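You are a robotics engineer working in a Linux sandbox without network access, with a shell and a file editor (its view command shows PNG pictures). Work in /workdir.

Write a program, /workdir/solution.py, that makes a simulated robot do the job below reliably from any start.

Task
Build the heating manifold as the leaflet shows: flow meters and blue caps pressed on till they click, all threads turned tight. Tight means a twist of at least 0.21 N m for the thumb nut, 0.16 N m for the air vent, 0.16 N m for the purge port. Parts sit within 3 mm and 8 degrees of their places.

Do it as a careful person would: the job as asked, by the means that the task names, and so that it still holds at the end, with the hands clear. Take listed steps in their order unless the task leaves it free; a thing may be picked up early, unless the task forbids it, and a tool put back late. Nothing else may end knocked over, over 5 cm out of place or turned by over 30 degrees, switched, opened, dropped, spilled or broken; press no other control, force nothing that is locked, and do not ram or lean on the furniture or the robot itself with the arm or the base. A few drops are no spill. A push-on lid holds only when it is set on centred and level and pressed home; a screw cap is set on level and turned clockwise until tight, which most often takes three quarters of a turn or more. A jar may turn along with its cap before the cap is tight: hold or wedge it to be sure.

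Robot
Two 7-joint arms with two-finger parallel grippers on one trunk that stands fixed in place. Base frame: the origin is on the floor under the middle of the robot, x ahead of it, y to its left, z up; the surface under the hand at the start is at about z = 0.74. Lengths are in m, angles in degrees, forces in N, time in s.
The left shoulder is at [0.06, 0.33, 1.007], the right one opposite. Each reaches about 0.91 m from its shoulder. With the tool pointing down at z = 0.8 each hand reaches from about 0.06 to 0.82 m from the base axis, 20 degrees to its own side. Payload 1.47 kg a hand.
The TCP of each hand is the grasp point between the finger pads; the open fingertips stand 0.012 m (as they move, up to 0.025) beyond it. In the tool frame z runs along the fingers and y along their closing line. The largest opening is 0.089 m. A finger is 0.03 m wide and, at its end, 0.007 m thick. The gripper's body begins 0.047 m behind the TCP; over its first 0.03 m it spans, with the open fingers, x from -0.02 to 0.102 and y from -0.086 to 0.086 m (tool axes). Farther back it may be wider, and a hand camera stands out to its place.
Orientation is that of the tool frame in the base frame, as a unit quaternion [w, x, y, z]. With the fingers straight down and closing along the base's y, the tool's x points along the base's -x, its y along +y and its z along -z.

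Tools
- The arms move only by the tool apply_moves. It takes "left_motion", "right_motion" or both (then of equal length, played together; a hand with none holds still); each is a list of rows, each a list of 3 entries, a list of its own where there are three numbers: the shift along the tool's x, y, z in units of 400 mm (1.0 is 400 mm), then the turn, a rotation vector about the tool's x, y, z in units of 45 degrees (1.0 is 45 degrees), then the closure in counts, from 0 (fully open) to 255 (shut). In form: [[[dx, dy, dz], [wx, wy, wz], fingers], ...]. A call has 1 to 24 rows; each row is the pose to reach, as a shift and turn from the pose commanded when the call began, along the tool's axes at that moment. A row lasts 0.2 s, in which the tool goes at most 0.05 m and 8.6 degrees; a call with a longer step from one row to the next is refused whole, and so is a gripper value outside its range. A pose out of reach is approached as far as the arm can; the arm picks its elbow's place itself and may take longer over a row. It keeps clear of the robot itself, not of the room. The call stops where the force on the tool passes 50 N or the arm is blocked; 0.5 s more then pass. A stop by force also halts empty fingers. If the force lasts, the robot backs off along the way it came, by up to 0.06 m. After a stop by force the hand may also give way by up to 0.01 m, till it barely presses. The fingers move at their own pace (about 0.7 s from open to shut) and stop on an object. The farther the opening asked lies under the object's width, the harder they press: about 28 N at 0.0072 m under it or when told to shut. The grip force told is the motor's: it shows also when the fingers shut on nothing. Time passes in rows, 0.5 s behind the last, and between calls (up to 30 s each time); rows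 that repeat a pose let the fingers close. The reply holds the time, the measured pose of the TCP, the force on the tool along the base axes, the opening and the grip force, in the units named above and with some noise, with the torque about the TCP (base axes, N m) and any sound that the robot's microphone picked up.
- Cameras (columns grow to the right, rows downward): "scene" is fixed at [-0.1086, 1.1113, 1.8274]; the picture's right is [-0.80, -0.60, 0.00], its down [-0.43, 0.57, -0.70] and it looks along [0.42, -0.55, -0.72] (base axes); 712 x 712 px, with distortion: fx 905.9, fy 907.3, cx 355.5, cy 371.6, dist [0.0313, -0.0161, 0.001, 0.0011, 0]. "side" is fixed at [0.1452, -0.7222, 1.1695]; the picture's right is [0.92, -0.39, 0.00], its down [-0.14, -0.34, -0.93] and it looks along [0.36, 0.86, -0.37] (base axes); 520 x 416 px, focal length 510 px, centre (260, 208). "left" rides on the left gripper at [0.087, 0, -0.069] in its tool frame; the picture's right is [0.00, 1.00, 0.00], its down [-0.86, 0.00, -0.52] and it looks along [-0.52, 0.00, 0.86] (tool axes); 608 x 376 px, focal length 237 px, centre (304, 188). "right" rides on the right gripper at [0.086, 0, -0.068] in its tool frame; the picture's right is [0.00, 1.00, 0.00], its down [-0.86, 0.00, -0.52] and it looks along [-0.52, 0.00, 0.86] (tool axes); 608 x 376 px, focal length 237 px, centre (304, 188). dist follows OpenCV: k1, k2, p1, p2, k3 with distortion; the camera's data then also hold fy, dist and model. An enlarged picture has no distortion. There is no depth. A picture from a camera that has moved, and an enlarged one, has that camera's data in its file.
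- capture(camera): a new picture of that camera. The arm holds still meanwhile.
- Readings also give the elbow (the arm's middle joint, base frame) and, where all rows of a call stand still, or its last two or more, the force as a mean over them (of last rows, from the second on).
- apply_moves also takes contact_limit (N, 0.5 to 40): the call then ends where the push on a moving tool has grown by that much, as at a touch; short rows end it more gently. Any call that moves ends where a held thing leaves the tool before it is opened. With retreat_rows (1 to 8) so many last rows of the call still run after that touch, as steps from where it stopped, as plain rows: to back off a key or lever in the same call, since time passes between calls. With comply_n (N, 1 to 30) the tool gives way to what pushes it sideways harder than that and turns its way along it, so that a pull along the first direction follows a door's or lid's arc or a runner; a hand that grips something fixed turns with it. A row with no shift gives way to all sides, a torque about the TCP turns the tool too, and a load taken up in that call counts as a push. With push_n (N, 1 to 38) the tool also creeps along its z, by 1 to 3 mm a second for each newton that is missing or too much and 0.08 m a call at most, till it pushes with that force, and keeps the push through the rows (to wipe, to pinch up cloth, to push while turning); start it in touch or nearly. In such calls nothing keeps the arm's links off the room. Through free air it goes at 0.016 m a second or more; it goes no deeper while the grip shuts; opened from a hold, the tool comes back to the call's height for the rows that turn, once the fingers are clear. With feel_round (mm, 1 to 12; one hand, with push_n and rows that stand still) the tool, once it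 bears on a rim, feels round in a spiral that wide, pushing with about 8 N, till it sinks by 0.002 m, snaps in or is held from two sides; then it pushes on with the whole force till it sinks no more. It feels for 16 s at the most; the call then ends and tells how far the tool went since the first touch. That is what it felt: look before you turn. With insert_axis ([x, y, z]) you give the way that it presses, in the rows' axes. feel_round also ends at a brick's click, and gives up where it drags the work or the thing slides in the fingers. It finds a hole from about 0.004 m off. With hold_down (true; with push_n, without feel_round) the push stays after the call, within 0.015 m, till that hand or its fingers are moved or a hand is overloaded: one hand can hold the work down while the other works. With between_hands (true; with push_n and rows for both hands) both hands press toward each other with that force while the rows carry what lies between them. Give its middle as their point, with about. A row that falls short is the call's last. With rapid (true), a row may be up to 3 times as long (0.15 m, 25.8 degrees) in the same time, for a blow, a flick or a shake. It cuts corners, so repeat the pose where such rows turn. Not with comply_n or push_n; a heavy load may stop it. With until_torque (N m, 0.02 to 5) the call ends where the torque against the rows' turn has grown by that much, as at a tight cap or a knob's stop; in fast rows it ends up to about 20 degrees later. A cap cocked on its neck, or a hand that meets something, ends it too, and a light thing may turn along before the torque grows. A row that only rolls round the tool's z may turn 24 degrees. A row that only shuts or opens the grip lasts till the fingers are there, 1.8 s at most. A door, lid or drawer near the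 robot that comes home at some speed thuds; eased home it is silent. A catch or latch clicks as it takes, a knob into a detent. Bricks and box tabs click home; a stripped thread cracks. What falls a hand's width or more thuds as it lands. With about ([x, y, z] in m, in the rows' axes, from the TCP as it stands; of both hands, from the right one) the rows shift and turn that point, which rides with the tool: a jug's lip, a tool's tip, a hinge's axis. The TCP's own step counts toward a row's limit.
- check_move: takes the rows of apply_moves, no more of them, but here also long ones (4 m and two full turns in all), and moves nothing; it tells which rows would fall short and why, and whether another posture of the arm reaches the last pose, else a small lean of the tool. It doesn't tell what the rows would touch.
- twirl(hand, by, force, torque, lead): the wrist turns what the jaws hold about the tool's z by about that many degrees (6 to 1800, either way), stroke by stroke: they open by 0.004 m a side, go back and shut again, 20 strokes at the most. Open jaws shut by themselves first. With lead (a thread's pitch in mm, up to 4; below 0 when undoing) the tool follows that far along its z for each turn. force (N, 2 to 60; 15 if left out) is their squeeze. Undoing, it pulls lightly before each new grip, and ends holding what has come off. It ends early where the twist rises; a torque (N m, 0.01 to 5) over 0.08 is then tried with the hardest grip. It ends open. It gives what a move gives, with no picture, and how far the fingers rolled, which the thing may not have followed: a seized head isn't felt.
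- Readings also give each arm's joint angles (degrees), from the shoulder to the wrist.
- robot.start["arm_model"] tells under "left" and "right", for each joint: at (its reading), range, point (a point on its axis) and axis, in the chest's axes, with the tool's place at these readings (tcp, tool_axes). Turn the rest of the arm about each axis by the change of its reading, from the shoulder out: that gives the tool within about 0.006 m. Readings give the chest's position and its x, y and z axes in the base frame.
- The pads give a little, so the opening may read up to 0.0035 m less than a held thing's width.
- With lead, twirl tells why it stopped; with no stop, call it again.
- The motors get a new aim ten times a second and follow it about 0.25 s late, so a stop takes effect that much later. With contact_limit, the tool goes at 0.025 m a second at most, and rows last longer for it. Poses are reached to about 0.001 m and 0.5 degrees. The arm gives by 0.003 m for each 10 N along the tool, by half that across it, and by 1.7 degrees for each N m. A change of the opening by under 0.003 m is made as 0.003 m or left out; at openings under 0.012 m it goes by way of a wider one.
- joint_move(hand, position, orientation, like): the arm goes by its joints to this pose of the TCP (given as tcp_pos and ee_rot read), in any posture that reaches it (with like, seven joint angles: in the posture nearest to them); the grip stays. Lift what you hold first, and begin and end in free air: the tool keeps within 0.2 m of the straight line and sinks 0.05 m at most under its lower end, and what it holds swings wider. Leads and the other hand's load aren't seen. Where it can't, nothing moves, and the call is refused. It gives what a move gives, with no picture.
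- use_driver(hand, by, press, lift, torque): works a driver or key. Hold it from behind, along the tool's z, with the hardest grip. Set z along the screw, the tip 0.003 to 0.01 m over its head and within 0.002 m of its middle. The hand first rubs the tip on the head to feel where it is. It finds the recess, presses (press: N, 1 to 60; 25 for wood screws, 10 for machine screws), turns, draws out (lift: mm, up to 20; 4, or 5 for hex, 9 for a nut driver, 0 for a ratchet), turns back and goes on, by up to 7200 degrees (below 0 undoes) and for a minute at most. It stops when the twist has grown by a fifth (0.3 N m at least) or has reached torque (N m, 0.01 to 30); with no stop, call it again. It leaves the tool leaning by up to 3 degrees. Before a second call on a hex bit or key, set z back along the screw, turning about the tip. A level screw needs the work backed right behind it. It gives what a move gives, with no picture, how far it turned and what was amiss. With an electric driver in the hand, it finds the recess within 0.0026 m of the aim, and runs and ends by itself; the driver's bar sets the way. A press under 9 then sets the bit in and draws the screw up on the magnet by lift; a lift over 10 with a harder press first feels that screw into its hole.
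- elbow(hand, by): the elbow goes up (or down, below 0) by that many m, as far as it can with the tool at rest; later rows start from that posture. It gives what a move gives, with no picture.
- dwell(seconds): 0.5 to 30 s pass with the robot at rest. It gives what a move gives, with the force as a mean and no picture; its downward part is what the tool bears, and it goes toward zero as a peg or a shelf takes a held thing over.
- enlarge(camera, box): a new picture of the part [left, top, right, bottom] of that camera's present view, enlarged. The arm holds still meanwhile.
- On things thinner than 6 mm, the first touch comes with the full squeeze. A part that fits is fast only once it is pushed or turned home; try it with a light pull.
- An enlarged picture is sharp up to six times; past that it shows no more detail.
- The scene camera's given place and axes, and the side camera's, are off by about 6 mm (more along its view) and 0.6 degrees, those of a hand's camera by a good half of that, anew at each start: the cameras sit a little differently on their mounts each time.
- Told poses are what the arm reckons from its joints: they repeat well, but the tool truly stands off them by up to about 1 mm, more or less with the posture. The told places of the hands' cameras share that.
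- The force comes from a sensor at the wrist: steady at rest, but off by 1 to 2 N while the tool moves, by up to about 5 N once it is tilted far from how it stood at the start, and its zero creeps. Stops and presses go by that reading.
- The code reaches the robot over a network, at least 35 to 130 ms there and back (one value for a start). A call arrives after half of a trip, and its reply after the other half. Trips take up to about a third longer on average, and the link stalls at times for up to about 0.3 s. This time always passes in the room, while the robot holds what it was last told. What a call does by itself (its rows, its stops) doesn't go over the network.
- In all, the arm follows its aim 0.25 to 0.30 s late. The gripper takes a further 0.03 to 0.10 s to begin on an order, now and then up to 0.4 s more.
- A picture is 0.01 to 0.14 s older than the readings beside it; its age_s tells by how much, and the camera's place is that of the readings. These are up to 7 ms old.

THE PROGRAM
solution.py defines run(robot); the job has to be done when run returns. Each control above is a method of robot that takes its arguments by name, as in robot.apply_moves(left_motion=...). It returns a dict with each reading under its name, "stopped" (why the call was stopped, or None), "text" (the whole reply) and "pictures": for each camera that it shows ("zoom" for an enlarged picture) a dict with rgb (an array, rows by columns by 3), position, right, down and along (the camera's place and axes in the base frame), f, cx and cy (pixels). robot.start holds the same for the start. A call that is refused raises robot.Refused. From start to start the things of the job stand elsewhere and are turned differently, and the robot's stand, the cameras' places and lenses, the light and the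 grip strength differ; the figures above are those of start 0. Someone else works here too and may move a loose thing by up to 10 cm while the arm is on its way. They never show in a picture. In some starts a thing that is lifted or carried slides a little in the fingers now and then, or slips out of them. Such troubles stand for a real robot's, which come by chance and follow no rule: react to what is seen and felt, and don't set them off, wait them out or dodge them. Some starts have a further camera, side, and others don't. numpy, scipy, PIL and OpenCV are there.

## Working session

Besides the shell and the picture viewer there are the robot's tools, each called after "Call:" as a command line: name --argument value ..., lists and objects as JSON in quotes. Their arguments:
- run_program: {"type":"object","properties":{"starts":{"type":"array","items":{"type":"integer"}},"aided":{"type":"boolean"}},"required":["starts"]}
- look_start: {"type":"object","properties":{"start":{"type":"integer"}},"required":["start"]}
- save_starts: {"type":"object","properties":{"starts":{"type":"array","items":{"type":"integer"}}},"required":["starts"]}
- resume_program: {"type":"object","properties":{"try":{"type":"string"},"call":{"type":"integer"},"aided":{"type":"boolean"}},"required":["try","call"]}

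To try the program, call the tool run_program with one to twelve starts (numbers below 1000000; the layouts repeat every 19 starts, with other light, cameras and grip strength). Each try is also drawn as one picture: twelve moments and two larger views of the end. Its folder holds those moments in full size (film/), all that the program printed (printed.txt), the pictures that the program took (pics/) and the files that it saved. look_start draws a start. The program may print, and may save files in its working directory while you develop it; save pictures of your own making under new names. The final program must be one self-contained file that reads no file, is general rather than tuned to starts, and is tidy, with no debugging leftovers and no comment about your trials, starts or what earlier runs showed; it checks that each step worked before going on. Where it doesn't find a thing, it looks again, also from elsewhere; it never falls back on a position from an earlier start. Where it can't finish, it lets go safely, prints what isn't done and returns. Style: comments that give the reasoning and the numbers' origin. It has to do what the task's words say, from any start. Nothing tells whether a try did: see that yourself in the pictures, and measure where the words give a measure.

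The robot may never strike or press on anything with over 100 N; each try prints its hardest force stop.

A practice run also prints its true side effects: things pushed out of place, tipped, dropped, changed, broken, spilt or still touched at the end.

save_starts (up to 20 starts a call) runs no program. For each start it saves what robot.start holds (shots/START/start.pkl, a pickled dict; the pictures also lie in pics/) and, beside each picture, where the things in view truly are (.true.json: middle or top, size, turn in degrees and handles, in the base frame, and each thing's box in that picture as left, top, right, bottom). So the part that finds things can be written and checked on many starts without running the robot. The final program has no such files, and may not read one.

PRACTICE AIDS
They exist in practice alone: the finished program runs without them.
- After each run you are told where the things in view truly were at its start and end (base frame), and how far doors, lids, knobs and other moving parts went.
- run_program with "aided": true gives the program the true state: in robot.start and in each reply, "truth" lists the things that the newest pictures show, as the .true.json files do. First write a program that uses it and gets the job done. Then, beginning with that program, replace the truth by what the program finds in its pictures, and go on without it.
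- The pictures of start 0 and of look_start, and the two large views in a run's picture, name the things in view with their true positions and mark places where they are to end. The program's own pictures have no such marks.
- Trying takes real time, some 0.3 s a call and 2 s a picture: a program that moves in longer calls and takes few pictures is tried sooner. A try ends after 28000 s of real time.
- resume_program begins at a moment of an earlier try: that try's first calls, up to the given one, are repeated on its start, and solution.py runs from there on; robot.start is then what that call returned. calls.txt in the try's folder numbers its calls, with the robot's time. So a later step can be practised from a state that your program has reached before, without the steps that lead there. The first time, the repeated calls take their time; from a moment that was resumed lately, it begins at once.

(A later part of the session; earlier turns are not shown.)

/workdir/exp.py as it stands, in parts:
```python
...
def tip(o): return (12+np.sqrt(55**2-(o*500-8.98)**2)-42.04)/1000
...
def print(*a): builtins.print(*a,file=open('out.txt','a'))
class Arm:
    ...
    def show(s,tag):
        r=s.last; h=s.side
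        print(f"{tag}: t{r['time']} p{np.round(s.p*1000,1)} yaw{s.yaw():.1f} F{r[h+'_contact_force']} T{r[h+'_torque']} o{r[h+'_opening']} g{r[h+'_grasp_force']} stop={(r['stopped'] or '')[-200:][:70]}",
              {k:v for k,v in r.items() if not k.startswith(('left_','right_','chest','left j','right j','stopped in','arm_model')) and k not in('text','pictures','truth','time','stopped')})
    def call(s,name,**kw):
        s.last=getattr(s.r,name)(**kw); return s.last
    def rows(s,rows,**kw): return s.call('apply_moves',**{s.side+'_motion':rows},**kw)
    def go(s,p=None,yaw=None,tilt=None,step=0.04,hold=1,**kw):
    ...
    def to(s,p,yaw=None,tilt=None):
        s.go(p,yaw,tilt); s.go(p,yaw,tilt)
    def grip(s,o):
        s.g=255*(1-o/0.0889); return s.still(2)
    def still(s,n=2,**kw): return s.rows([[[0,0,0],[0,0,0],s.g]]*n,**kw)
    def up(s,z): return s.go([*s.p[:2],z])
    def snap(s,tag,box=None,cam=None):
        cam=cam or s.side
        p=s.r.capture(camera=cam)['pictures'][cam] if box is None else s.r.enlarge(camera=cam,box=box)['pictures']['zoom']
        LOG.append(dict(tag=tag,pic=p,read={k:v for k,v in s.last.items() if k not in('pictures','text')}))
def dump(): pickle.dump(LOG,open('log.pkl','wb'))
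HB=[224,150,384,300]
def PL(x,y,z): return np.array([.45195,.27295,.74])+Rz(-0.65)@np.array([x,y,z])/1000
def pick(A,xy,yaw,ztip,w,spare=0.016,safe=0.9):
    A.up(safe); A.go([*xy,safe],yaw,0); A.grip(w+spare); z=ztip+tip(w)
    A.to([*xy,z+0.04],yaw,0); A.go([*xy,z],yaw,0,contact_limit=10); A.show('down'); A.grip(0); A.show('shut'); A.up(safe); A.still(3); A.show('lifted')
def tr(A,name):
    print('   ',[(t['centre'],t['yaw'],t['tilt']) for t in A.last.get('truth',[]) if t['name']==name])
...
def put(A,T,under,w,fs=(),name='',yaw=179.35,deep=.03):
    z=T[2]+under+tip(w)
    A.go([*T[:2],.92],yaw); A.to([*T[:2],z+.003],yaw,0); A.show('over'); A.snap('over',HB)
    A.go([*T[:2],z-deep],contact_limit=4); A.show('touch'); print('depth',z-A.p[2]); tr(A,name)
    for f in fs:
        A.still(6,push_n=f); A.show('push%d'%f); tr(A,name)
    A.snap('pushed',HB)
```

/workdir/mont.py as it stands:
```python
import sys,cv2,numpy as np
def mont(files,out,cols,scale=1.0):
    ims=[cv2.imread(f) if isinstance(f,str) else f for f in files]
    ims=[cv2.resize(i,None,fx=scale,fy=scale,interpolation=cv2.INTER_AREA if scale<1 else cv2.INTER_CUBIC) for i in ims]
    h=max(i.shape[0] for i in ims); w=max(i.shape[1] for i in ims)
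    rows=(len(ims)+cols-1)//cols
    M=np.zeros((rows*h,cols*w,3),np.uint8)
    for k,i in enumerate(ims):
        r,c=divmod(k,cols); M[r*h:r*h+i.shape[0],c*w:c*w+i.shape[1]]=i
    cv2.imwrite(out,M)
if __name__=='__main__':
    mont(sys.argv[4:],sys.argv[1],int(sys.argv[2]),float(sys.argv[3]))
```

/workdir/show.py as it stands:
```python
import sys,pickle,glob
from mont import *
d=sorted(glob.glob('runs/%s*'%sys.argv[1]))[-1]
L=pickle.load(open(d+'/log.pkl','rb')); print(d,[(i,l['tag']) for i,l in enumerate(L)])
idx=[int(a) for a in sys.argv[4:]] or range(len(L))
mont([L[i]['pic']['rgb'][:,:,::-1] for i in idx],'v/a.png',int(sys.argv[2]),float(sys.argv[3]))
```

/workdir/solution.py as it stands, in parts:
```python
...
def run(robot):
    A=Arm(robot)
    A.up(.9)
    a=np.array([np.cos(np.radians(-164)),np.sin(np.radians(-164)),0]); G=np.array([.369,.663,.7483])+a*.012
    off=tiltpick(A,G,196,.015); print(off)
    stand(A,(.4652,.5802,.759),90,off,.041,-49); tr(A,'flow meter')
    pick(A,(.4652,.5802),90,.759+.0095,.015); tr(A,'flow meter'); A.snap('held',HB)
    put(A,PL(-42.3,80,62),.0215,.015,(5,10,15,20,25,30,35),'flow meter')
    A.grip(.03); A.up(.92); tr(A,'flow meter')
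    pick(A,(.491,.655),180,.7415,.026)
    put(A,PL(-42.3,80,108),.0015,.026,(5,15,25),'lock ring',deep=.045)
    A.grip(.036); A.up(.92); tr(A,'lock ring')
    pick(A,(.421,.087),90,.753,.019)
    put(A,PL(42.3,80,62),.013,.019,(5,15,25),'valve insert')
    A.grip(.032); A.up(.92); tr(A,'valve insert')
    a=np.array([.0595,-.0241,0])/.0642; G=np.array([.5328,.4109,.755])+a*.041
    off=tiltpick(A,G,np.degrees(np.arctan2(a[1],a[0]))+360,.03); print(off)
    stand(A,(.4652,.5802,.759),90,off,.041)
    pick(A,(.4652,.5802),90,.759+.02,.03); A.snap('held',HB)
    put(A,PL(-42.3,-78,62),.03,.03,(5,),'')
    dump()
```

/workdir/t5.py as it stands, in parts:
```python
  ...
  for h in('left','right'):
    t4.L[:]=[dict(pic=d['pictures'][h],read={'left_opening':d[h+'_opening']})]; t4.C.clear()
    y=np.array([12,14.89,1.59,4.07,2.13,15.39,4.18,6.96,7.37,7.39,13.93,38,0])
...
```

```bash
cd /workdir; cat exp.py > solution.py; cat >> solution.py <<'E'
def run(robot):
    A=Arm(robot); A.show('start'); A.snap('s',HB); A.snap('side',[230,120,430,280],'side')
    A.still(4,push_n=8,feel_round=3); A.show('feel'); print(A.last['text'][-700:]); A.snap('s',HB)
    for k in range(12):
        A.call('twirl',hand='left',by=180,force=15,torque=0.25,lead=1.0); A.show('twirl'); A.snap('tw',HB)
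        if A.last['stopped']: break
    print(A.last['text'][-700:])
    A.g=255*(1-A.last['left_opening']/.0889)
    A.up(.92)
    pick(A,(.317,.072),90,.753,.019); A.snap('held',HB)
    put(A,PL(42.3,30,62),.013,.019,(),'valve insert')
    A.still(4,push_n=12,feel_round=3); A.show('feel'); print(A.last['text'][-700:]); tr(A,'valve insert'); A.snap('s',HB)
    for f in (15,20): A.still(6,push_n=f); A.show('push%d'%f); tr(A,'valve insert')
    A.grip(.032); A.up(.92); tr(A,'valve insert'); A.snap('s',HB)
    dump()
E
tail -3 runs/010_start0/calls.txt | cut -c1-200
```

```text
222 459.3 s apply_moves
223 461.1 s apply_moves
224 461.2 s enlarge
```

Call:
resume_program --try "010_start0" --call 223 --aided true

```text
start 0: the program ran to its end; ended at 673 s after 46 calls; force stops 0; side effects: none; picture: runs/011_start0/film.png
truly, at the start (base frame, m): back plate middle [0.452, 0.273, 0.777], turned -90.0 degrees; supply bar middle [0.451, 0.473, 0.764], turned 0.0 degrees; return bar middle [0.49, 0.0, 0.764], turned -1.0 degrees; clamp strap middle [0.322, 0.348, 0.745], turned -7.0 degrees; clamp strap middle [0.312, 0.21, 0.745], turned -9.0 degrees; lock ring middle [0.297, 0.681, 0.746], turned 53.0 degrees; valve insert middle [0.298, -0.233, 0.754], turned 32.0 degrees; lock ring middle [0.33, 0.738, 0.746], turned 57.0 degrees; valve insert middle [0.317, 0.072, 0.754], turned 54.0 degrees; lock ring middle [0.491, 0.655, 0.746], turned -175.0 degrees; valve insert middle [0.421, 0.087, 0.754], turned 44.0 degrees; thumb nut middle [0.607, 0.14, 0.747], turned 133.0 degrees; thumb nut middle [0.673, -0.105, 0.747], turned 84.0 degrees; flow meter middle [0.672, 0.62, 0.749], turned 134.0 degrees; valve cap middle [0.464, -0.289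, 0.756], turned 177.0 degrees; flow meter middle [0.369, 0.663, 0.749], turned -164.0 degrees
truly, at the end (base frame, m): back plate middle [0.452, 0.273, 0.777], turned -91.0 degrees; supply bar middle [0.403, 0.283, 0.778], turned -91.0 degrees; return bar middle [0.502, 0.282, 0.778], turned -90.0 degrees; clamp strap middle [0.452, 0.395, 0.793], turned 89.0 degrees; clamp strap middle [0.451, 0.151, 0.793], turned 89.0 degrees; lock ring middle [0.297, 0.681, 0.746], turned 53.0 degrees; valve insert middle [0.298, -0.233, 0.754], turned 32.0 degrees; lock ring middle [0.33, 0.738, 0.746], turned 57.0 degrees; valve insert middle [0.495, 0.303, 0.81], turned 145.0 degrees; lock ring middle [0.412, 0.353, 0.816], turned -174.0 degrees; valve insert middle [0.495, 0.353, 0.811], turned 132.0 degrees; thumb nut middle [0.451, 0.151, 0.805], turned -168.0 degrees; thumb nut middle [0.673, -0.105, 0.747], turned 84.0 degrees; flow meter middle [0.672, 0.62, 0.749], turned 134.0 degrees; valve cap middle [0.464, -0.289, 0.756], turned 177.0 degrees; flow meter middle [0.411, 0.354, 0.819], turned 0.0 degrees
```

```bash
cd /workdir; cat runs/011_start0/out.txt | cut -c1-420; python3 show.py 011 4 0.6
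```

```text
start: t461.1 p[409.8 195.  853.5] yaw179.5 F[-0.2, 2.0, 3.3] T[0.18, 0.07, 0.0] o0.03 g27.2 stop= {}
feel: t478.2 p[409.1 195.5 853.3] yaw180.6 F[3.2, 5.3, 6.5] T[0.46, -0.11, 0.0] o0.03 g27.3 stop= {'the left tool went since the first touch': [-0.0008, 0.0002, -0.0001]}
grasp_force: 27.3
left_joint angles: [17.4, -8.8, 3.9, 147.5, 0.4, 39.6, 21.5]
left_elbow: [0.0661, 0.3239, 1.3052]
right_tcp_pos: [0.4283, -0.1749, 1.0754]
right_ee_rot: [0.0, 0.0, 1.0, 0.0]
right_contact_force: [-0.2, -0.6, 0.1]
right_mean force: [-0.19, -0.61, 0.06]
right_torque: [0.1, -0.05, 0.01]
right_opening: 0.0889
right_grasp_force: 0.1
right_joint angles: [83.1, -25.6, -48.1, 114.3, -18.9, 83.8, -139.9]
right_elbow: [0.087, -0.4292, 1.2861]
left joints allow a turn about the tool's z of: [200.0, -160.0]
the left tool went since the first touch: [-0.0008, 0.0002, -0.0001]
chest position: [-0.0001, -0.0001, 1.007]
chest axes: [[1.0, 0.0, 0.0], [0.0, 1.0, -0.0001], [0.0, 0.0001, 1.0]]
twirl: t486.2 p[405.6 193.4 848.7] yaw-0.0 F[0.0, -0.4, -0.6] T[0.08, 0.01, 0.0] o0.0452 g0.1 stop= {'fingers rolled': 180.0, 'strokes': 2}
twirl: t503.1 p[411.4 195.4 848.6] yaw-0.0 F[0.3, -0.4, -0.5] T[0.09, 0.05, 0.0] o0.0448 g0.0 stop= {'fingers rolled': 180.0, 'strokes': 2}
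twirl: t520.3 p[406.2 195.8 848.8] yaw0.1 F[0.1, -0.7, -0.5] T[0.12, 0.02, 0.01] o0.0448 g0.0 stop= {'fingers rolled': 180.0, 'strokes': 2}
twirl: t537.2 p[411.4 195.5 848.6] yaw-0.2 F[0.0, -0.7, -0.8] T[0.12, 0.0, 0.01] o0.0448 g0.1 stop= {'fingers rolled': 180.0, 'strokes': 2}
twirl: t554.1 p[405.7 195.6 848.3] yaw-0.1 F[0.1, -0.4, -0.8] T[0.09, 0.02, 0.01] o0.0448 g0.1 stop= {'fingers rolled': 180.0, 'strokes': 2}
twirl: t571.3 p[412.  195.3 848.1] yaw-0.0 F[0.1, -0.3, -0.6] T[0.07, 0.02, 0.01] o0.0448 g0.0 stop= {'fingers rolled': 180.0, 'strokes': 2}
twirl: t588.6 p[407.1 196.3 848.5] yaw0.2 F[0.1, -0.6, -0.7] T[0.1, 0.01, 0.01] o0.0448 g0.0 stop= {'fingers rolled': 180.0, 'strokes': 2}
twirl: t605.8 p[410.4 195.4 848.7] yaw0.1 F[0.2, -0.6, -0.8] T[0.11, 0.04, 0.01] o0.0448 g0.1 stop= {'fingers rolled': 180.0, 'strokes': 2}
twirl: t626.0 p[409.9 195.1 848.9] yaw170.1 F[0.3, -0.7, -0.6] T[0.12, 0.05, 0.01] o0.0448 g0.0 stop=the twist at the wrist rose to the torque asked for {'fingers rolled': 1.0, 'strokes': 2}
: [0.12, 0.05, 0.01]
left_opening: 0.0448
left_grasp_force: 0.0
left_joint angles: [11.7, -7.5, 9.5, 146.7, 1.7, 40.0, 10.0]
left_elbow: [0.0709, 0.3189, 1.3041]
right_tcp_pos: [0.4284, -0.1751, 1.0754]
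right_ee_rot: [0.0, 0.0, 1.0, 0.0]
right_contact_force: [-0.1, -0.4, 0.0]
right_mean force: [-0.05, -0.27, -0.15]
right_torque: [0.07, -0.03, 0.01]
right_opening: 0.0889
right_grasp_force: 0.0
right_joint angles: [82.9, -25.6, -48.0, 114.3, -18.8, 83.7, -140.0]
right_elbow: [0.087, -0.4292, 1.2861]
chest position: [-0.0001, -0.0002, 1.007]
chest axes: [[1.0, 0.0, 0.0], [0.0, 1.0, 0.0], [0.0, 0.0, 1.0]]
fingers rolled: 1.0
strokes: 2
stopped: the twist at the wrist rose to the torque asked for
down: t637.6 p[315.9  72.4 778.4] yaw90.1 F[0.4, -0.6, -0.7] T[0.09, 0.06, 0.01] o0.035 g0.0 stop= {}
shut: t639.0 p[315.9  72.3 778.6] yaw90.1 F[0.5, -0.4, -0.5] T[0.05, 0.1, 0.01] o0.0186 g28.0 stop= {}
lifted: t641.9 p[316.4  72.6 899.8] yaw90.1 F[0.2, -0.7, -1.2] T[0.12, 0.04, 0.0] o0.0186 g27.9 stop= {}
over: t647.5 p[494.8 302.2 843.5] yaw179.4 F[0.3, -0.4, -1.2] T[0.07, 0.06, 0.0] o0.0186 g28.1 stop= {}
touch: t648.8 p[494.7 302.4 838.6] yaw179.4 F[0.6, -0.6, -0.8] T[0.12, 0.07, 0.01] o0.0186 g27.9 stop=stopped in row 1 (left hand): the force on the tool changed by as much {}
depth 0.0013575417632462061
    [([0.298, -0.233, 0.754], 32.0, 0), ([0.495, 0.303, 0.814], 144.0, 1), ([0.496, 0.353, 0.811], 132.0, 3)]
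feel: t666.1 p[495.1 302.2 834.2] yaw180.7 F[1.1, 6.7, 7.2] T[0.39, 0.03, -0.01] o0.0186 g28.0 stop= {'the left tool went since the first touch': [0.0003, -0.0002, -0.0044]}
force: 28.0
left_joint angles: [4.8, 5.8, -0.9, 134.1, -0.6, 40.5, 4.9]
left_elbow: [0.1412, 0.3241, 1.293]
right_tcp_pos: [0.4283, -0.175, 1.0754]
right_ee_rot: [0.0, 0.0, 1.0, 0.0]
right_contact_force: [-0.1, -0.5, -0.2]
right_mean force: [-0.18, -0.39, -0.07]
right_torque: [0.08, -0.03, 0.01]
right_opening: 0.0889
right_grasp_force: 0.0
right_joint angles: [82.9, -25.5, -47.9, 114.3, -18.8, 83.7, -140.0]
right_elbow: [0.087, -0.429, 1.2869]
left joints allow a turn about the tool's z of: [180.0, -170.0]
the left tool went since the first touch: [0.0003, -0.0002, -0.0044]
chest position: [-0.0002, -0.0001, 1.007]
chest axes: [[1.0, 0.0, 0.0001], [0.0, 1.0, -0.0001], [-0.0001, 0.0001, 1.0]]
    [([0.298, -0.233, 0.754], 32.0, 0), ([0.495, 0.303, 0.81], 145.0, 4), ([0.495, 0.353, 0.811], 132.0, 3)]
push15: t668.1 p[495.1 302.1 834.1] yaw179.7 F[-2.1, 7.0, 14.0] T[0.36, 0.13, 0.03] o0.0186 g28.0 stop= {}
    [([0.298, -0.233, 0.754], 32.0, 0), ([0.495, 0.303, 0.81], 145.0, 4), ([0.495, 0.353, 0.811], 132.0, 3)]
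push20: t669.9 p[495.3 302.  833.9] yaw179.5 F[-4.9, 7.5, 19.8] T[0.34, 0.2, -0.02] o0.0186 g28.3 stop= {}
    [([0.298, -0.233, 0.754], 32.0, 0), ([0.495, 0.303, 0.81], 145.0, 5), ([0.495, 0.353, 0.811], 132.0, 3)]
    [([0.298, -0.233, 0.754], 32.0, 0), ([0.495, 0.303, 0.81], 145.0, 5), ([0.495, 0.353, 0.811], 132.0, 3)]
runs/011_start0 [(0, 's'), (1, 'side'), (2, 's'), (3, 'tw'), (4, 'tw'), (5, 'tw'), (6, 'tw'), (7, 'tw'), (8, 'tw'), (9, 'tw'), (10, 'tw'), (11, 'tw'), (12, 'held'), (13, 'over'), (14, 'pushed'), (15, 's'), (16, 's')]
```

View /workdir/v/a.png

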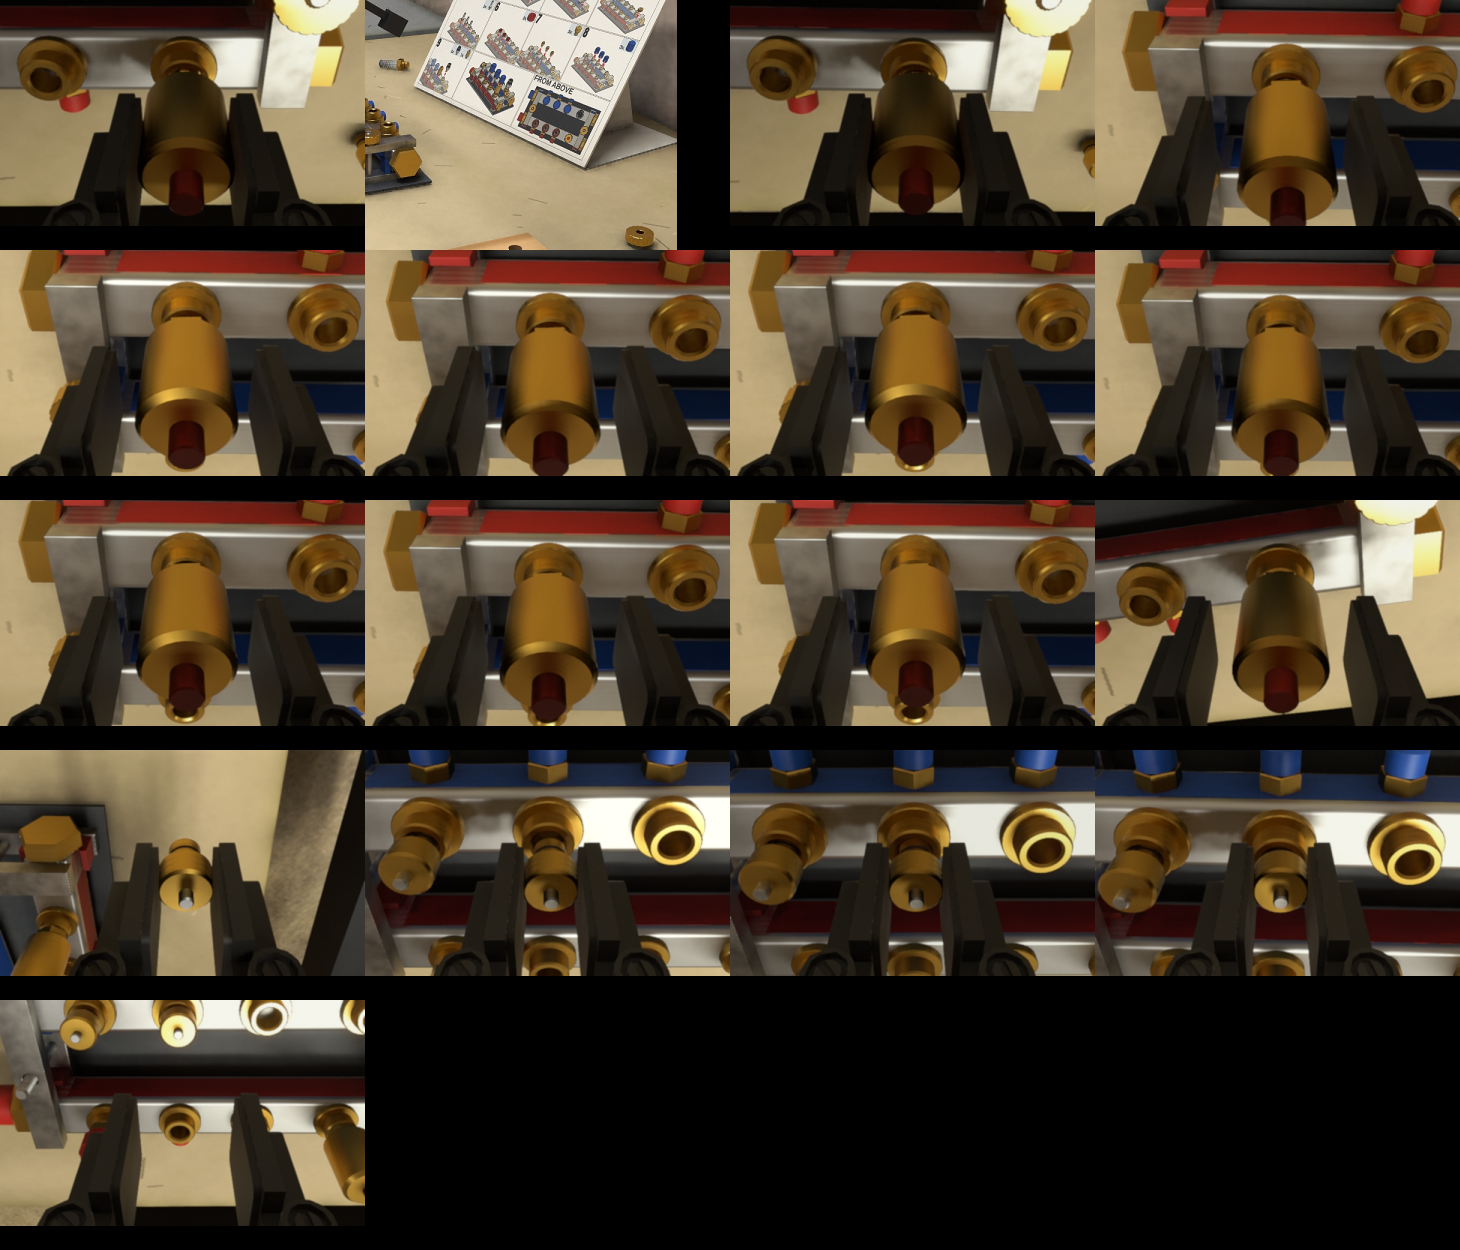

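```bash
cd /workdir; python3 show.py 011 2 1.2 12 13 14 15; cp v/a.png v/b.png; python3 -c "
import pickle,glob
for r in ('004','005','006'):
    L=pickle.load(open(glob.glob('runs/%s*'%r)[0]+'/log.pkl','rb')); print(r,[(i,l['tag']) for i,l in enumerate(L)])
"; ls runs runs/002*/pics runs/003*/pics v
```

```text
runs/011_start0 [(0, 's'), (1, 'side'), (2, 's'), (3, 'tw'), (4, 'tw'), (5, 'tw'), (6, 'tw'), (7, 'tw'), (8, 'tw'), (9, 'tw'), (10, 'tw'), (11, 'tw'), (12, 'held'), (13, 'over'), (14, 'pushed'), (15, 's'), (16, 's')]
004 [(0, 'plate'), (1, 'rail'), (2, 'rail'), (3, 'plate'), (4, 'rail'), (5, 'rail'), (6, 'plate'), (7, 'rail'), (8, 'rail'), (9, 'plate'), (10, 'rail'), (11, 'rail'), (12, 'plate'), (13, 'rail'), (14, 'rail'), (15, 'plate'), (16, 'rail'), (17, 'rail'), (18, 'plate'), (19, 'rail'), (20, 'rail'), (21, 'plate'), (22, 'rail'), (23, 'rail'), (24, 'plate'), (25, 'rail'), (26, 'rail'), (27, 'plate'), (28, 'rail'), (29, 'rail'), (30, 'fing'), (31, 'fingz'), (32, 'fing'), (33, 'fingz'), (34, 'fing'), (35, 'fingz'), (36, 'fing'), (37, 'fingz'), (38, 'fing'), (39, 'fingz')]
005 [(0, 'cap'), (1, 'cap'), (2, 'purge'), (3, 'purge'), (4, 'insert'), (5, 'insert'), (6, 'nut'), (7, 'nut'), (8, 'insert'), (9, 'vent'), (10, 'meter'), (11, 'meter'), (12, 'ring'), (13, 'ring'), (14, 'strap'), (15, 'bar'), (16, 'bar'), (17, 'bar'), (18, 'bar'), (19, 'bar'), (20, 'bar'), (21, 'block'), (22, 'block')]
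006 [(0, 'all'), (1, 'fing'), (2, 'all'), (3, 'fing'), (4, 'all'), (5, 'fing'), (6, 'all'), (7, 'fing'), (8, 'fingz'), (9, 'fingz'), (10, 'fingz'), (11, 'fingz'), (12, 'fingz'), (13, 'fingz'), (14, 'fingz'), (15, 'fingz'), (16, 'fingz'), (17, 'fingz')]
runs:
002_start0
003_start0
004_start0
005_start0
006_start0
007_start0
008_start0
009_start0
010_start0
011_start0

runs/002_start0/pics:
000_left.json
000_left.png
000_right.json
000_right.png
000_scene.json
000_scene.png
000_side.json
000_side.png
002_left.json
002_left.png
003_zoom.json
003_zoom.png
004_zoom.json
004_zoom.png
005_zoom.json
005_zoom.png
006_zoom.json
006_zoom.png
007_zoom.json
007_zoom.png
008_zoom.json
008_zoom.png

runs/003_start0/pics:
000_left.json
000_left.png
000_right.json
000_right.png
000_scene.json
000_scene.png
000_side.json
000_side.png
003_left.json
003_left.png
004_zoom.json
004_zoom.png
005_zoom.json
005_zoom.png
006_zoom.json
006_zoom.png
007_zoom.json
007_zoom.png
008_zoom.json
008_zoom.png
009_zoom.json
009_zoom.png

v:
a.png
b.png
c.png
```

View /workdir/v/b.png

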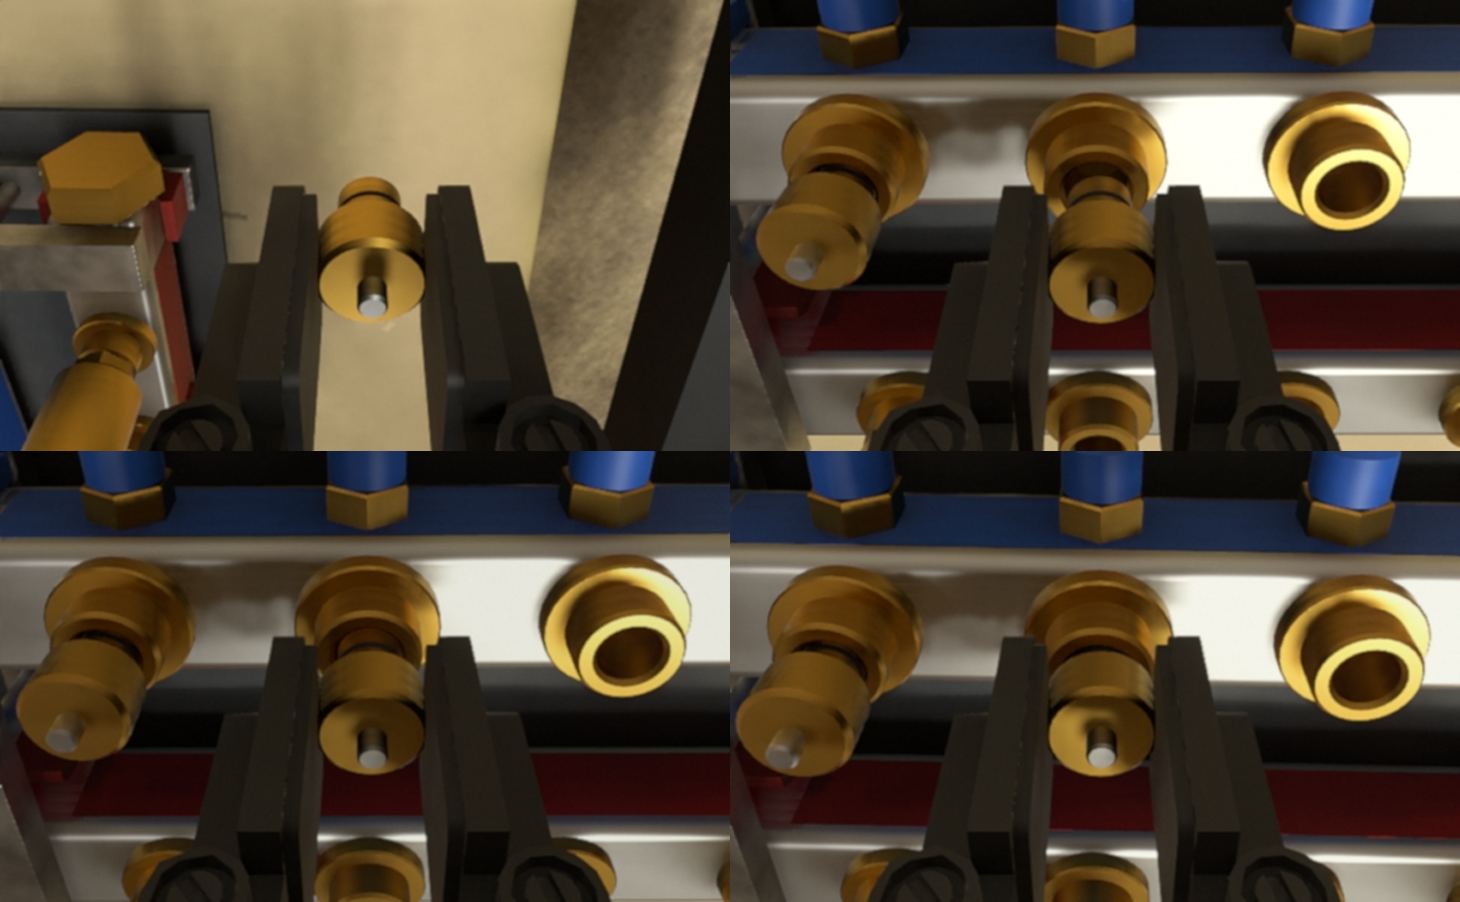

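```bash
cd /workdir; python3 mont.py v/a.png 2 1.2 runs/003_start0/pics/00[4-9]_zoom.png
```

```text
(no output)
```

View /workdir/v/a.png

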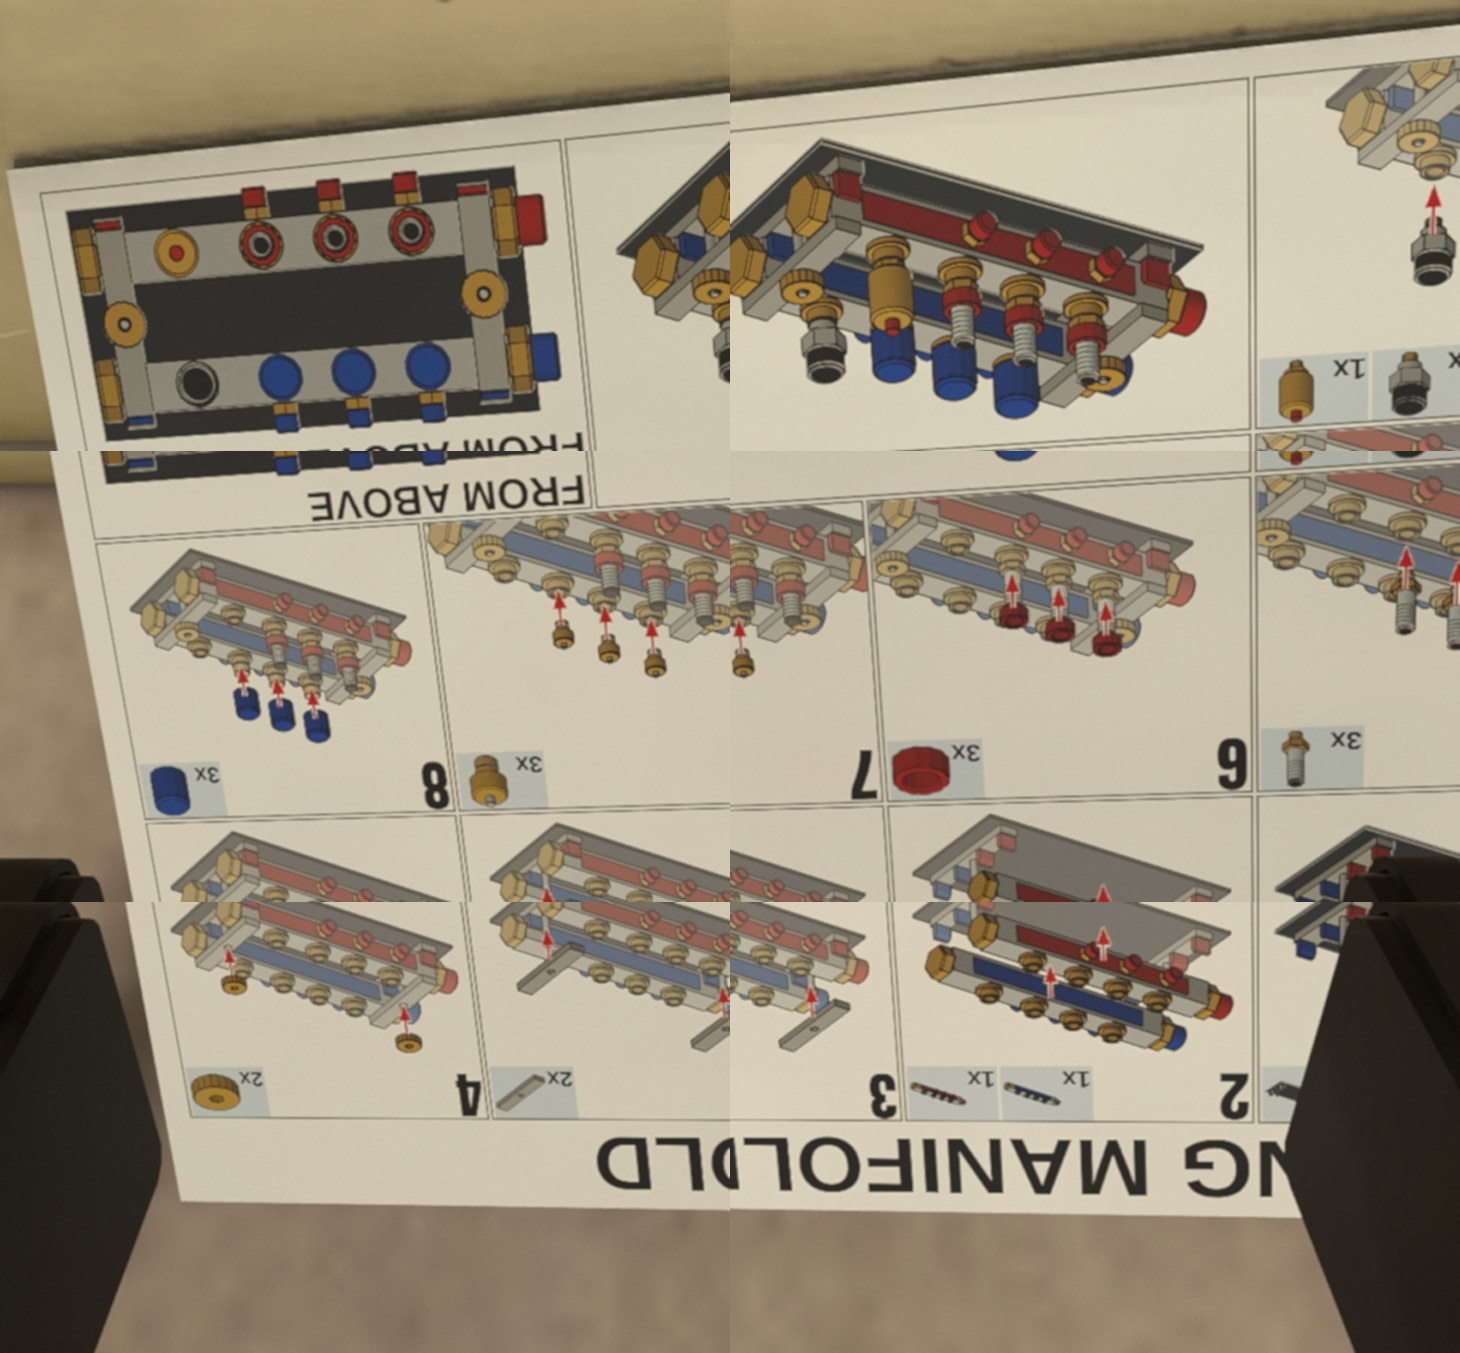

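```bash
cd /workdir
cat runs/011_start0/calls.txt | tail -22; cat exp.py > solution.py; cat >> solution.py <<'E'
def run(robot):
    A=Arm(robot); A.show('start')
    T=PL(42.3,-20,62); z=T[2]+.013+tip(.019)
    A.go([*T[:2],.92],179.35); A.to([*T[:2],z+.003],179.35,0); A.show('over'); A.snap('over',HB); A.snap('over',[204,100,404,224]); A.snap('over',[104,60,504,308])
    for dx,dy in [(0,0),(0,.5),(0,1),(0,1.5),(0,2),(0,-.5),(0,-1),(.5,.7),(1,.7),(1.5,.7),(2,.7),(-.5,.7),(-1,.7),(-1.5,.7),(-2,.7)]:
        q=T[:2]+np.array([dx,dy])/1000
        A.to([*q,z+.003],179.35,0); a=A.p; A.snap('over',HB)
        A.go([*q,z-.015],contact_limit=3,step=.003); print(dx,dy,'from',np.round(a*1000,1),'depth',round((z-A.p[2])*1000,1)); A.show('touch'); tr(A,'valve insert')
        A.up(z+.003)
    dump()
E
```

```text
248 631.4 s apply_moves
249 632.6 s apply_moves
250 634.1 s apply_moves
251 635.1 s apply_moves
252 637.6 s apply_moves
253 639.0 s apply_moves
254 640.7 s apply_moves
255 641.9 s apply_moves
256 642.0 s enlarge
257 645.2 s apply_moves
258 646.5 s apply_moves
259 647.5 s apply_moves
260 647.6 s enlarge
261 648.8 s apply_moves
262 648.9 s enlarge
263 666.1 s apply_moves
264 666.2 s enlarge
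265 668.1 s apply_moves
266 669.9 s apply_moves
267 671.6 s apply_moves
268 673.0 s apply_moves
269 673.1 s enlarge
```

Call:
resume_program --try "011_start0" --call 255 --aided true

```text
start 0: the program ran to its end; ended at 716 s after 81 calls; force stops 0; side effects: mf insert is still touched; picture: runs/012_start0/film.png
truly, at the start (base frame, m): back plate middle [0.452, 0.273, 0.777], turned -90.0 degrees; supply bar middle [0.451, 0.473, 0.764], turned 0.0 degrees; return bar middle [0.49, 0.0, 0.764], turned -1.0 degrees; clamp strap middle [0.322, 0.348, 0.745], turned -7.0 degrees; clamp strap middle [0.312, 0.21, 0.745], turned -9.0 degrees; lock ring middle [0.297, 0.681, 0.746], turned 53.0 degrees; valve insert middle [0.298, -0.233, 0.754], turned 32.0 degrees; lock ring middle [0.33, 0.738, 0.746], turned 57.0 degrees; valve insert middle [0.317, 0.072, 0.754], turned 54.0 degrees; lock ring middle [0.491, 0.655, 0.746], turned -175.0 degrees; valve insert middle [0.421, 0.087, 0.754], turned 44.0 degrees; thumb nut middle [0.607, 0.14, 0.747], turned 133.0 degrees; thumb nut middle [0.673, -0.105, 0.747], turned 84.0 degrees; flow meter middle [0.672, 0.62, 0.749], turned 134.0 degrees; valve cap middle [0.464, -0.289, 0.756], turned 177.0 degrees; flow meter middle [0.369, 0.663, 0.749], turned -164.0 degrees
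truly, at the end (base frame, m): back plate middle [0.452, 0.273, 0.777], turned -91.0 degrees; supply bar middle [0.403, 0.283, 0.778], turned -91.0 degrees; return bar middle [0.502, 0.282, 0.778], turned -90.0 degrees; clamp strap middle [0.452, 0.396, 0.793], turned 90.0 degrees; clamp strap middle [0.451, 0.151, 0.793], turned 89.0 degrees; lock ring middle [0.297, 0.681, 0.746], turned 53.0 degrees; valve insert middle [0.298, -0.233, 0.754], turned 32.0 degrees; lock ring middle [0.33, 0.738, 0.746], turned 57.0 degrees; valve insert middle [0.492, 0.253, 0.819], turned 144.0 degrees; lock ring middle [0.412, 0.353, 0.816], turned -174.0 degrees; valve insert middle [0.495, 0.353, 0.811], turned 132.0 degrees; thumb nut middle [0.451, 0.151, 0.805], turned -168.0 degrees; thumb nut middle [0.673, -0.105, 0.747], turned 84.0 degrees; flow meter middle [0.672, 0.62, 0.749], turned 134.0 degrees; valve cap middle [0.464, -0.289, 0.756], turned 177.0 degrees; flow meter middle [0.411, 0.354, 0.819], turned 0.0 degrees
```

```bash
cd /workdir; cat runs/012_start0/out.txt | cut -c1-130 | sed 's/(\[0.298, -0.233, 0.754\], 32.0, 0),//'
```

```text
start: t641.9 p[316.2  72.4 899.8] yaw90.2 F[0.2, -0.7, -1.2] T[0.12, 0.04, 0.0] o0.0186 g27.2 stop= {}
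over: t647.4 p[495.5 252.2 844.1] yaw179.2 F[0.2, -0.6, -1.1] T[0.1, 0.05, 0.0] o0.0186 g28.1 stop= {}
0 0 from [493.7 251.9 843.2] depth 1.3
touch: t651.3 p[494.2 252.3 838.7] yaw179.8 F[0.5, -0.4, -0.7] T[0.1, 0.07, 0.0] o0.0186 g27.9 stop=stopped in row 4 (left hand): 
    [ ([0.495, 0.253, 0.814], 144.0, 1), ([0.496, 0.353, 0.811], 132.0, 3)]
0 0.5 from [493.4 253.1 842.8] depth 2.0
touch: t655.8 p[494.1 252.8 838. ] yaw179.3 F[1.4, -0.9, -2.2] T[0.11, 0.0, 0.01] o0.0186 g27.6 stop=stopped in row 4 (left hand):
    [ ([0.495, 0.253, 0.814], 144.0, 1), ([0.496, 0.353, 0.811], 132.0, 3)]
0 1 from [493.7 254.  843. ] depth 1.5
touch: t660.4 p[493.7 253.4 838.5] yaw179.3 F[1.0, -0.8, -1.3] T[0.14, 0.05, 0.01] o0.0186 g27.7 stop=stopped in row 4 (left hand)
    [ ([0.494, 0.254, 0.814], 144.0, 1), ([0.495, 0.353, 0.811], 132.0, 3)]
0 1.5 from [493.5 254.3 843.4] depth 1.3
touch: t664.9 p[494.1 253.1 838.7] yaw179.2 F[0.6, -0.7, -0.7] T[0.08, 0.04, 0.0] o0.0186 g27.7 stop=stopped in row 4 (left hand):
    [ ([0.495, 0.254, 0.814], 144.0, 1), ([0.495, 0.353, 0.811], 132.0, 3)]
0 2 from [494.2 254.8 843.4] depth 1.1
touch: t669.5 p[494.3 253.4 838.9] yaw179.7 F[0.9, -1.1, -0.8] T[0.08, 0.05, -0.01] o0.0186 g28.1 stop=stopped in row 4 (left hand
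    [ ([0.495, 0.254, 0.814], 144.0, 1), ([0.495, 0.353, 0.811], 132.0, 3)]
0 -0.5 from [494.  252.  842.3] depth 1.7
touch: t674.0 p[494.1 252.5 838.3] yaw179.3 F[0.8, -0.4, -1.2] T[0.04, 0.05, -0.01] o0.0186 g28.1 stop=stopped in row 3 (left hand
    [ ([0.495, 0.253, 0.814], 144.0, 1), ([0.495, 0.353, 0.811], 132.0, 3)]
0 -1 from [493.7 251.  843. ] depth 1.4
touch: t678.5 p[493.8 252.  838.6] yaw179.3 F[0.3, -0.5, -0.8] T[0.08, 0.02, 0.0] o0.0186 g27.9 stop=stopped in row 4 (left hand):
    [ ([0.494, 0.252, 0.814], 144.0, 1), ([0.495, 0.353, 0.811], 132.0, 3)]
0.5 0.7 from [493.6 253.5 842.7] depth 1.3
touch: t683.1 p[494.1 253.1 838.7] yaw179.3 F[0.2, -0.6, -0.7] T[0.11, 0.02, -0.01] o0.0186 g28.0 stop=stopped in row 4 (left hand
    [ ([0.495, 0.254, 0.814], 144.0, 1), ([0.495, 0.353, 0.811], 132.0, 3)]
1 0.7 from [495.1 252.8 843.7] depth 0.7
touch: t687.6 p[495.1 252.9 839.3] yaw179.3 F[-0.6, -0.5, -0.6] T[0.07, 0.01, 0.0] o0.0186 g27.7 stop=stopped in row 4 (left hand)
    [ ([0.496, 0.253, 0.815], 144.0, 1), ([0.495, 0.353, 0.811], 132.0, 3)]
1.5 0.7 from [495.2 253.1 843.5] depth 0.5
touch: t692.1 p[495.5 252.6 839.5] yaw179.3 F[-0.1, -0.7, -0.8] T[0.11, 0.04, 0.0] o0.0186 g28.4 stop=stopped in row 4 (left hand)
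    [ ([0.496, 0.253, 0.815], 144.0, 1), ([0.495, 0.353, 0.811], 132.0, 3)]
2 0.7 from [496.1 253.3 843.4] depth 0.6
touch: t696.7 p[495.6 253.  839.4] yaw179.3 F[-0.2, -0.6, -0.6] T[0.1, 0.04, 0.0] o0.0186 g27.9 stop=stopped in row 4 (left hand):
    [ ([0.496, 0.253, 0.815], 144.0, 1), ([0.496, 0.353, 0.811], 132.0, 3)]
-0.5 0.7 from [493.3 253.1 843.1] depth 1.6
touch: t701.2 p[493.6 253.1 838.4] yaw179.3 F[0.4, -0.5, -0.7] T[0.11, 0.02, 0.0] o0.0186 g27.9 stop=stopped in row 4 (left hand):
    [ ([0.494, 0.254, 0.814], 144.0, 1), ([0.496, 0.353, 0.811], 132.0, 3)]
-1 0.7 from [493.2 252.6 842.8] depth 1.6
touch: t705.7 p[494.3 252.6 838.4] yaw179.3 F[0.9, -0.7, -1.8] T[0.09, -0.03, 0.0] o0.0186 g28.4 stop=stopped in row 4 (left hand)
    [ ([0.495, 0.253, 0.814], 144.0, 1), ([0.495, 0.353, 0.811], 132.0, 3)]
-1.5 0.7 from [492.7 252.6 842.7] depth 1.4
touch: t710.2 p[493.  253.2 838.6] yaw179.3 F[0.3, -0.7, -0.6] T[0.08, 0.03, -0.01] o0.0186 g28.2 stop=stopped in row 3 (left hand
    [ ([0.494, 0.254, 0.814], 144.0, 1), ([0.495, 0.353, 0.811], 132.0, 3)]
-2 0.7 from [491.4 252.4 843.5] depth 1.6
touch: t714.7 p[493.1 252.7 838.4] yaw179.3 F[0.9, -0.2, -0.7] T[0.02, 0.02, 0.0] o0.0186 g28.1 stop=stopped in row 4 (left hand):
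    [ ([0.494, 0.253, 0.814], 144.0, 1), ([0.495, 0.353, 0.811], 132.0, 3)]
```

```bash
cd /workdir; grep -n -B1 -A12 "push5" runs/010_start0/out.txt | head -24 | cut -c1-150; cat exp.py > solution.py; cat >> solution.py <<'E'
def F(A): return np.array(A.last['left_mean force'])
def nudge(A,d,**kw): return A.rows([[(A.R.T@np.array(d)/400).tolist(),[0,0,0],A.g]]*3,**kw)
def run(robot):
    A=Arm(robot); A.show('start')
    T=PL(42.3,-20,62); z=T[2]+.013+tip(.019); q=np.array([.4938,.2527])
    A.go([*q,.92],179.35); A.to([*q,z+.002],179.35,0); A.still(3); F0=F(A); A.show('over')
    for k in range(30):
        f=F(A)-F0
        dz=-0.7 if f[2]<17 else 0
        nudge(A,[f[0]*.12,f[1]*.12,dz]); print(k,np.round(A.p*1000,1),'depth',round((z-A.p[2])*1000,1),np.round(F(A)-F0,1),A.last['left_torque'],A.last.get('heard'),[(t['centre'],t['tilt']) for t in A.last['truth'] if t['name']=='valve insert' and abs(t['centre'][1]-.253)<.01])
        if k%6==5: A.snap('s',HB)
    dump()
E
```

```text
16-    [([0.672, 0.62, 0.749], 134.0, 94), ([0.411, 0.354, 0.82], 0.0, 1)]
17:push5: t333.4 p[411.7 353.1 838.7] yaw179.5 F[0.0, 0.7, 4.1] T[0.11, 0.07, 0.0] o0.0148 g27.9 stop= {}
18-    [([0.672, 0.62, 0.749], 134.0, 94), ([0.411, 0.353, 0.82], 0.0, 1)]
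19-push10: t335.2 p[411.9 353.1 838.6] yaw179.5 F[-2.2, 1.4, 9.2] T[0.11, 0.19, -0.01] o0.0148 g28.1 stop= {}
20-    [([0.672, 0.62, 0.749], 134.0, 94), ([0.411, 0.353, 0.82], 0.0, 1)]
21-push15: t337.1 p[412.2 353.4 838.3] yaw179.7 F[-4.4, 1.9, 14.1] T[0.11, 0.27, -0.01] o0.0148 g27.2 stop= {}
22-    [([0.672, 0.62, 0.749], 134.0, 94), ([0.412, 0.354, 0.82], 0.0, 0)]
23-push20: t338.9 p[412.  353.7 837.3] yaw179.7 F[-6.9, 1.5, 19.5] T[0.1, 0.31, 0.01] o0.0148 g28.1 stop= {'heard': 'snap'}
24-    [([0.672, 0.62, 0.749], 134.0, 94), ([0.411, 0.354, 0.819], 0.0, 0)]
25-push25: t340.7 p[413.  353.6 834.7] yaw179.5 F[-4.8, 0.6, 20.0] T[0.09, 0.23, 0.0] o0.0148 g28.0 stop= {}
26-    [([0.672, 0.62, 0.749], 134.0, 94), ([0.411, 0.354, 0.819], 0.0, 0)]
27-push30: t342.6 p[413.  353.6 834.7] yaw179.5 F[-8.5, 0.8, 28.3] T[0.11, 0.34, -0.03] o0.0148 g28.0 stop= {}
28-    [([0.672, 0.62, 0.749], 134.0, 94), ([0.411, 0.354, 0.819], 0.0, 0)]
29-push35: t344.4 p[413.  353.6 834.7] yaw179.4 F[-12.1, 0.6, 36.0] T[0.1, 0.43, -0.05] o0.0148 g27.7 stop= {}
--
38-    [([0.297, 0.681, 0.746], 53.0, 0), ([0.33, 0.738, 0.746], 57.0, 0), ([0.411, 0.353, 0.816], -175.0, 0)]
39:push5: t371.3 p[411.1 353.2 836.7] yaw179.3 F[-2.0, 0.2, 4.9] T[0.02, 0.08, 0.0] o0.0255 g27.4 stop= {}
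40-    [([0.297, 0.681, 0.746], 53.0, 0), ([0.33, 0.738, 0.746], 57.0, 0), ([0.411, 0.353, 0.816], -175.0, 0)]
41-push15: t373.2 p[411.6 353.3 836.4] yaw179.3 F[-3.8, -0.2, 13.5] T[0.05, 0.17, 0.0] o0.0255 g27.9 stop= {}
42-    [([0.297, 0.681, 0.746], 53.0, 0), ([0.33, 0.738, 0.746], 57.0, 0), ([0.412, 0.353, 0.816], -174.0, 0)]
43-push25: t375.0 p[413.2 353.3 831.4] yaw179.1 F[-6.5, -0.8, 21.3] T[0.06, 0.15, -0.07] o0.0255 g28.2 stop= {}
44-    [([0.297, 0.681, 0.746], 53.0, 0), ([0.33, 0.738, 0.746], 57.0, 0), ([0.412, 0.353, 0.816], -174.0, 0)]
45-    [([0.297, 0.681, 0.746], 53.0, 0), ([0.33, 0.738, 0.746], 57.0, 0), ([0.412, 0.353, 0.816], -174.0, 0)]
46-down: t388.6 p[420.1  87.7 778. ] yaw89.9 F[-0.1, 0.0, 0.0] T[0.02, -0.02, 0.0] o0.0357 g0.1 stop= {}
```

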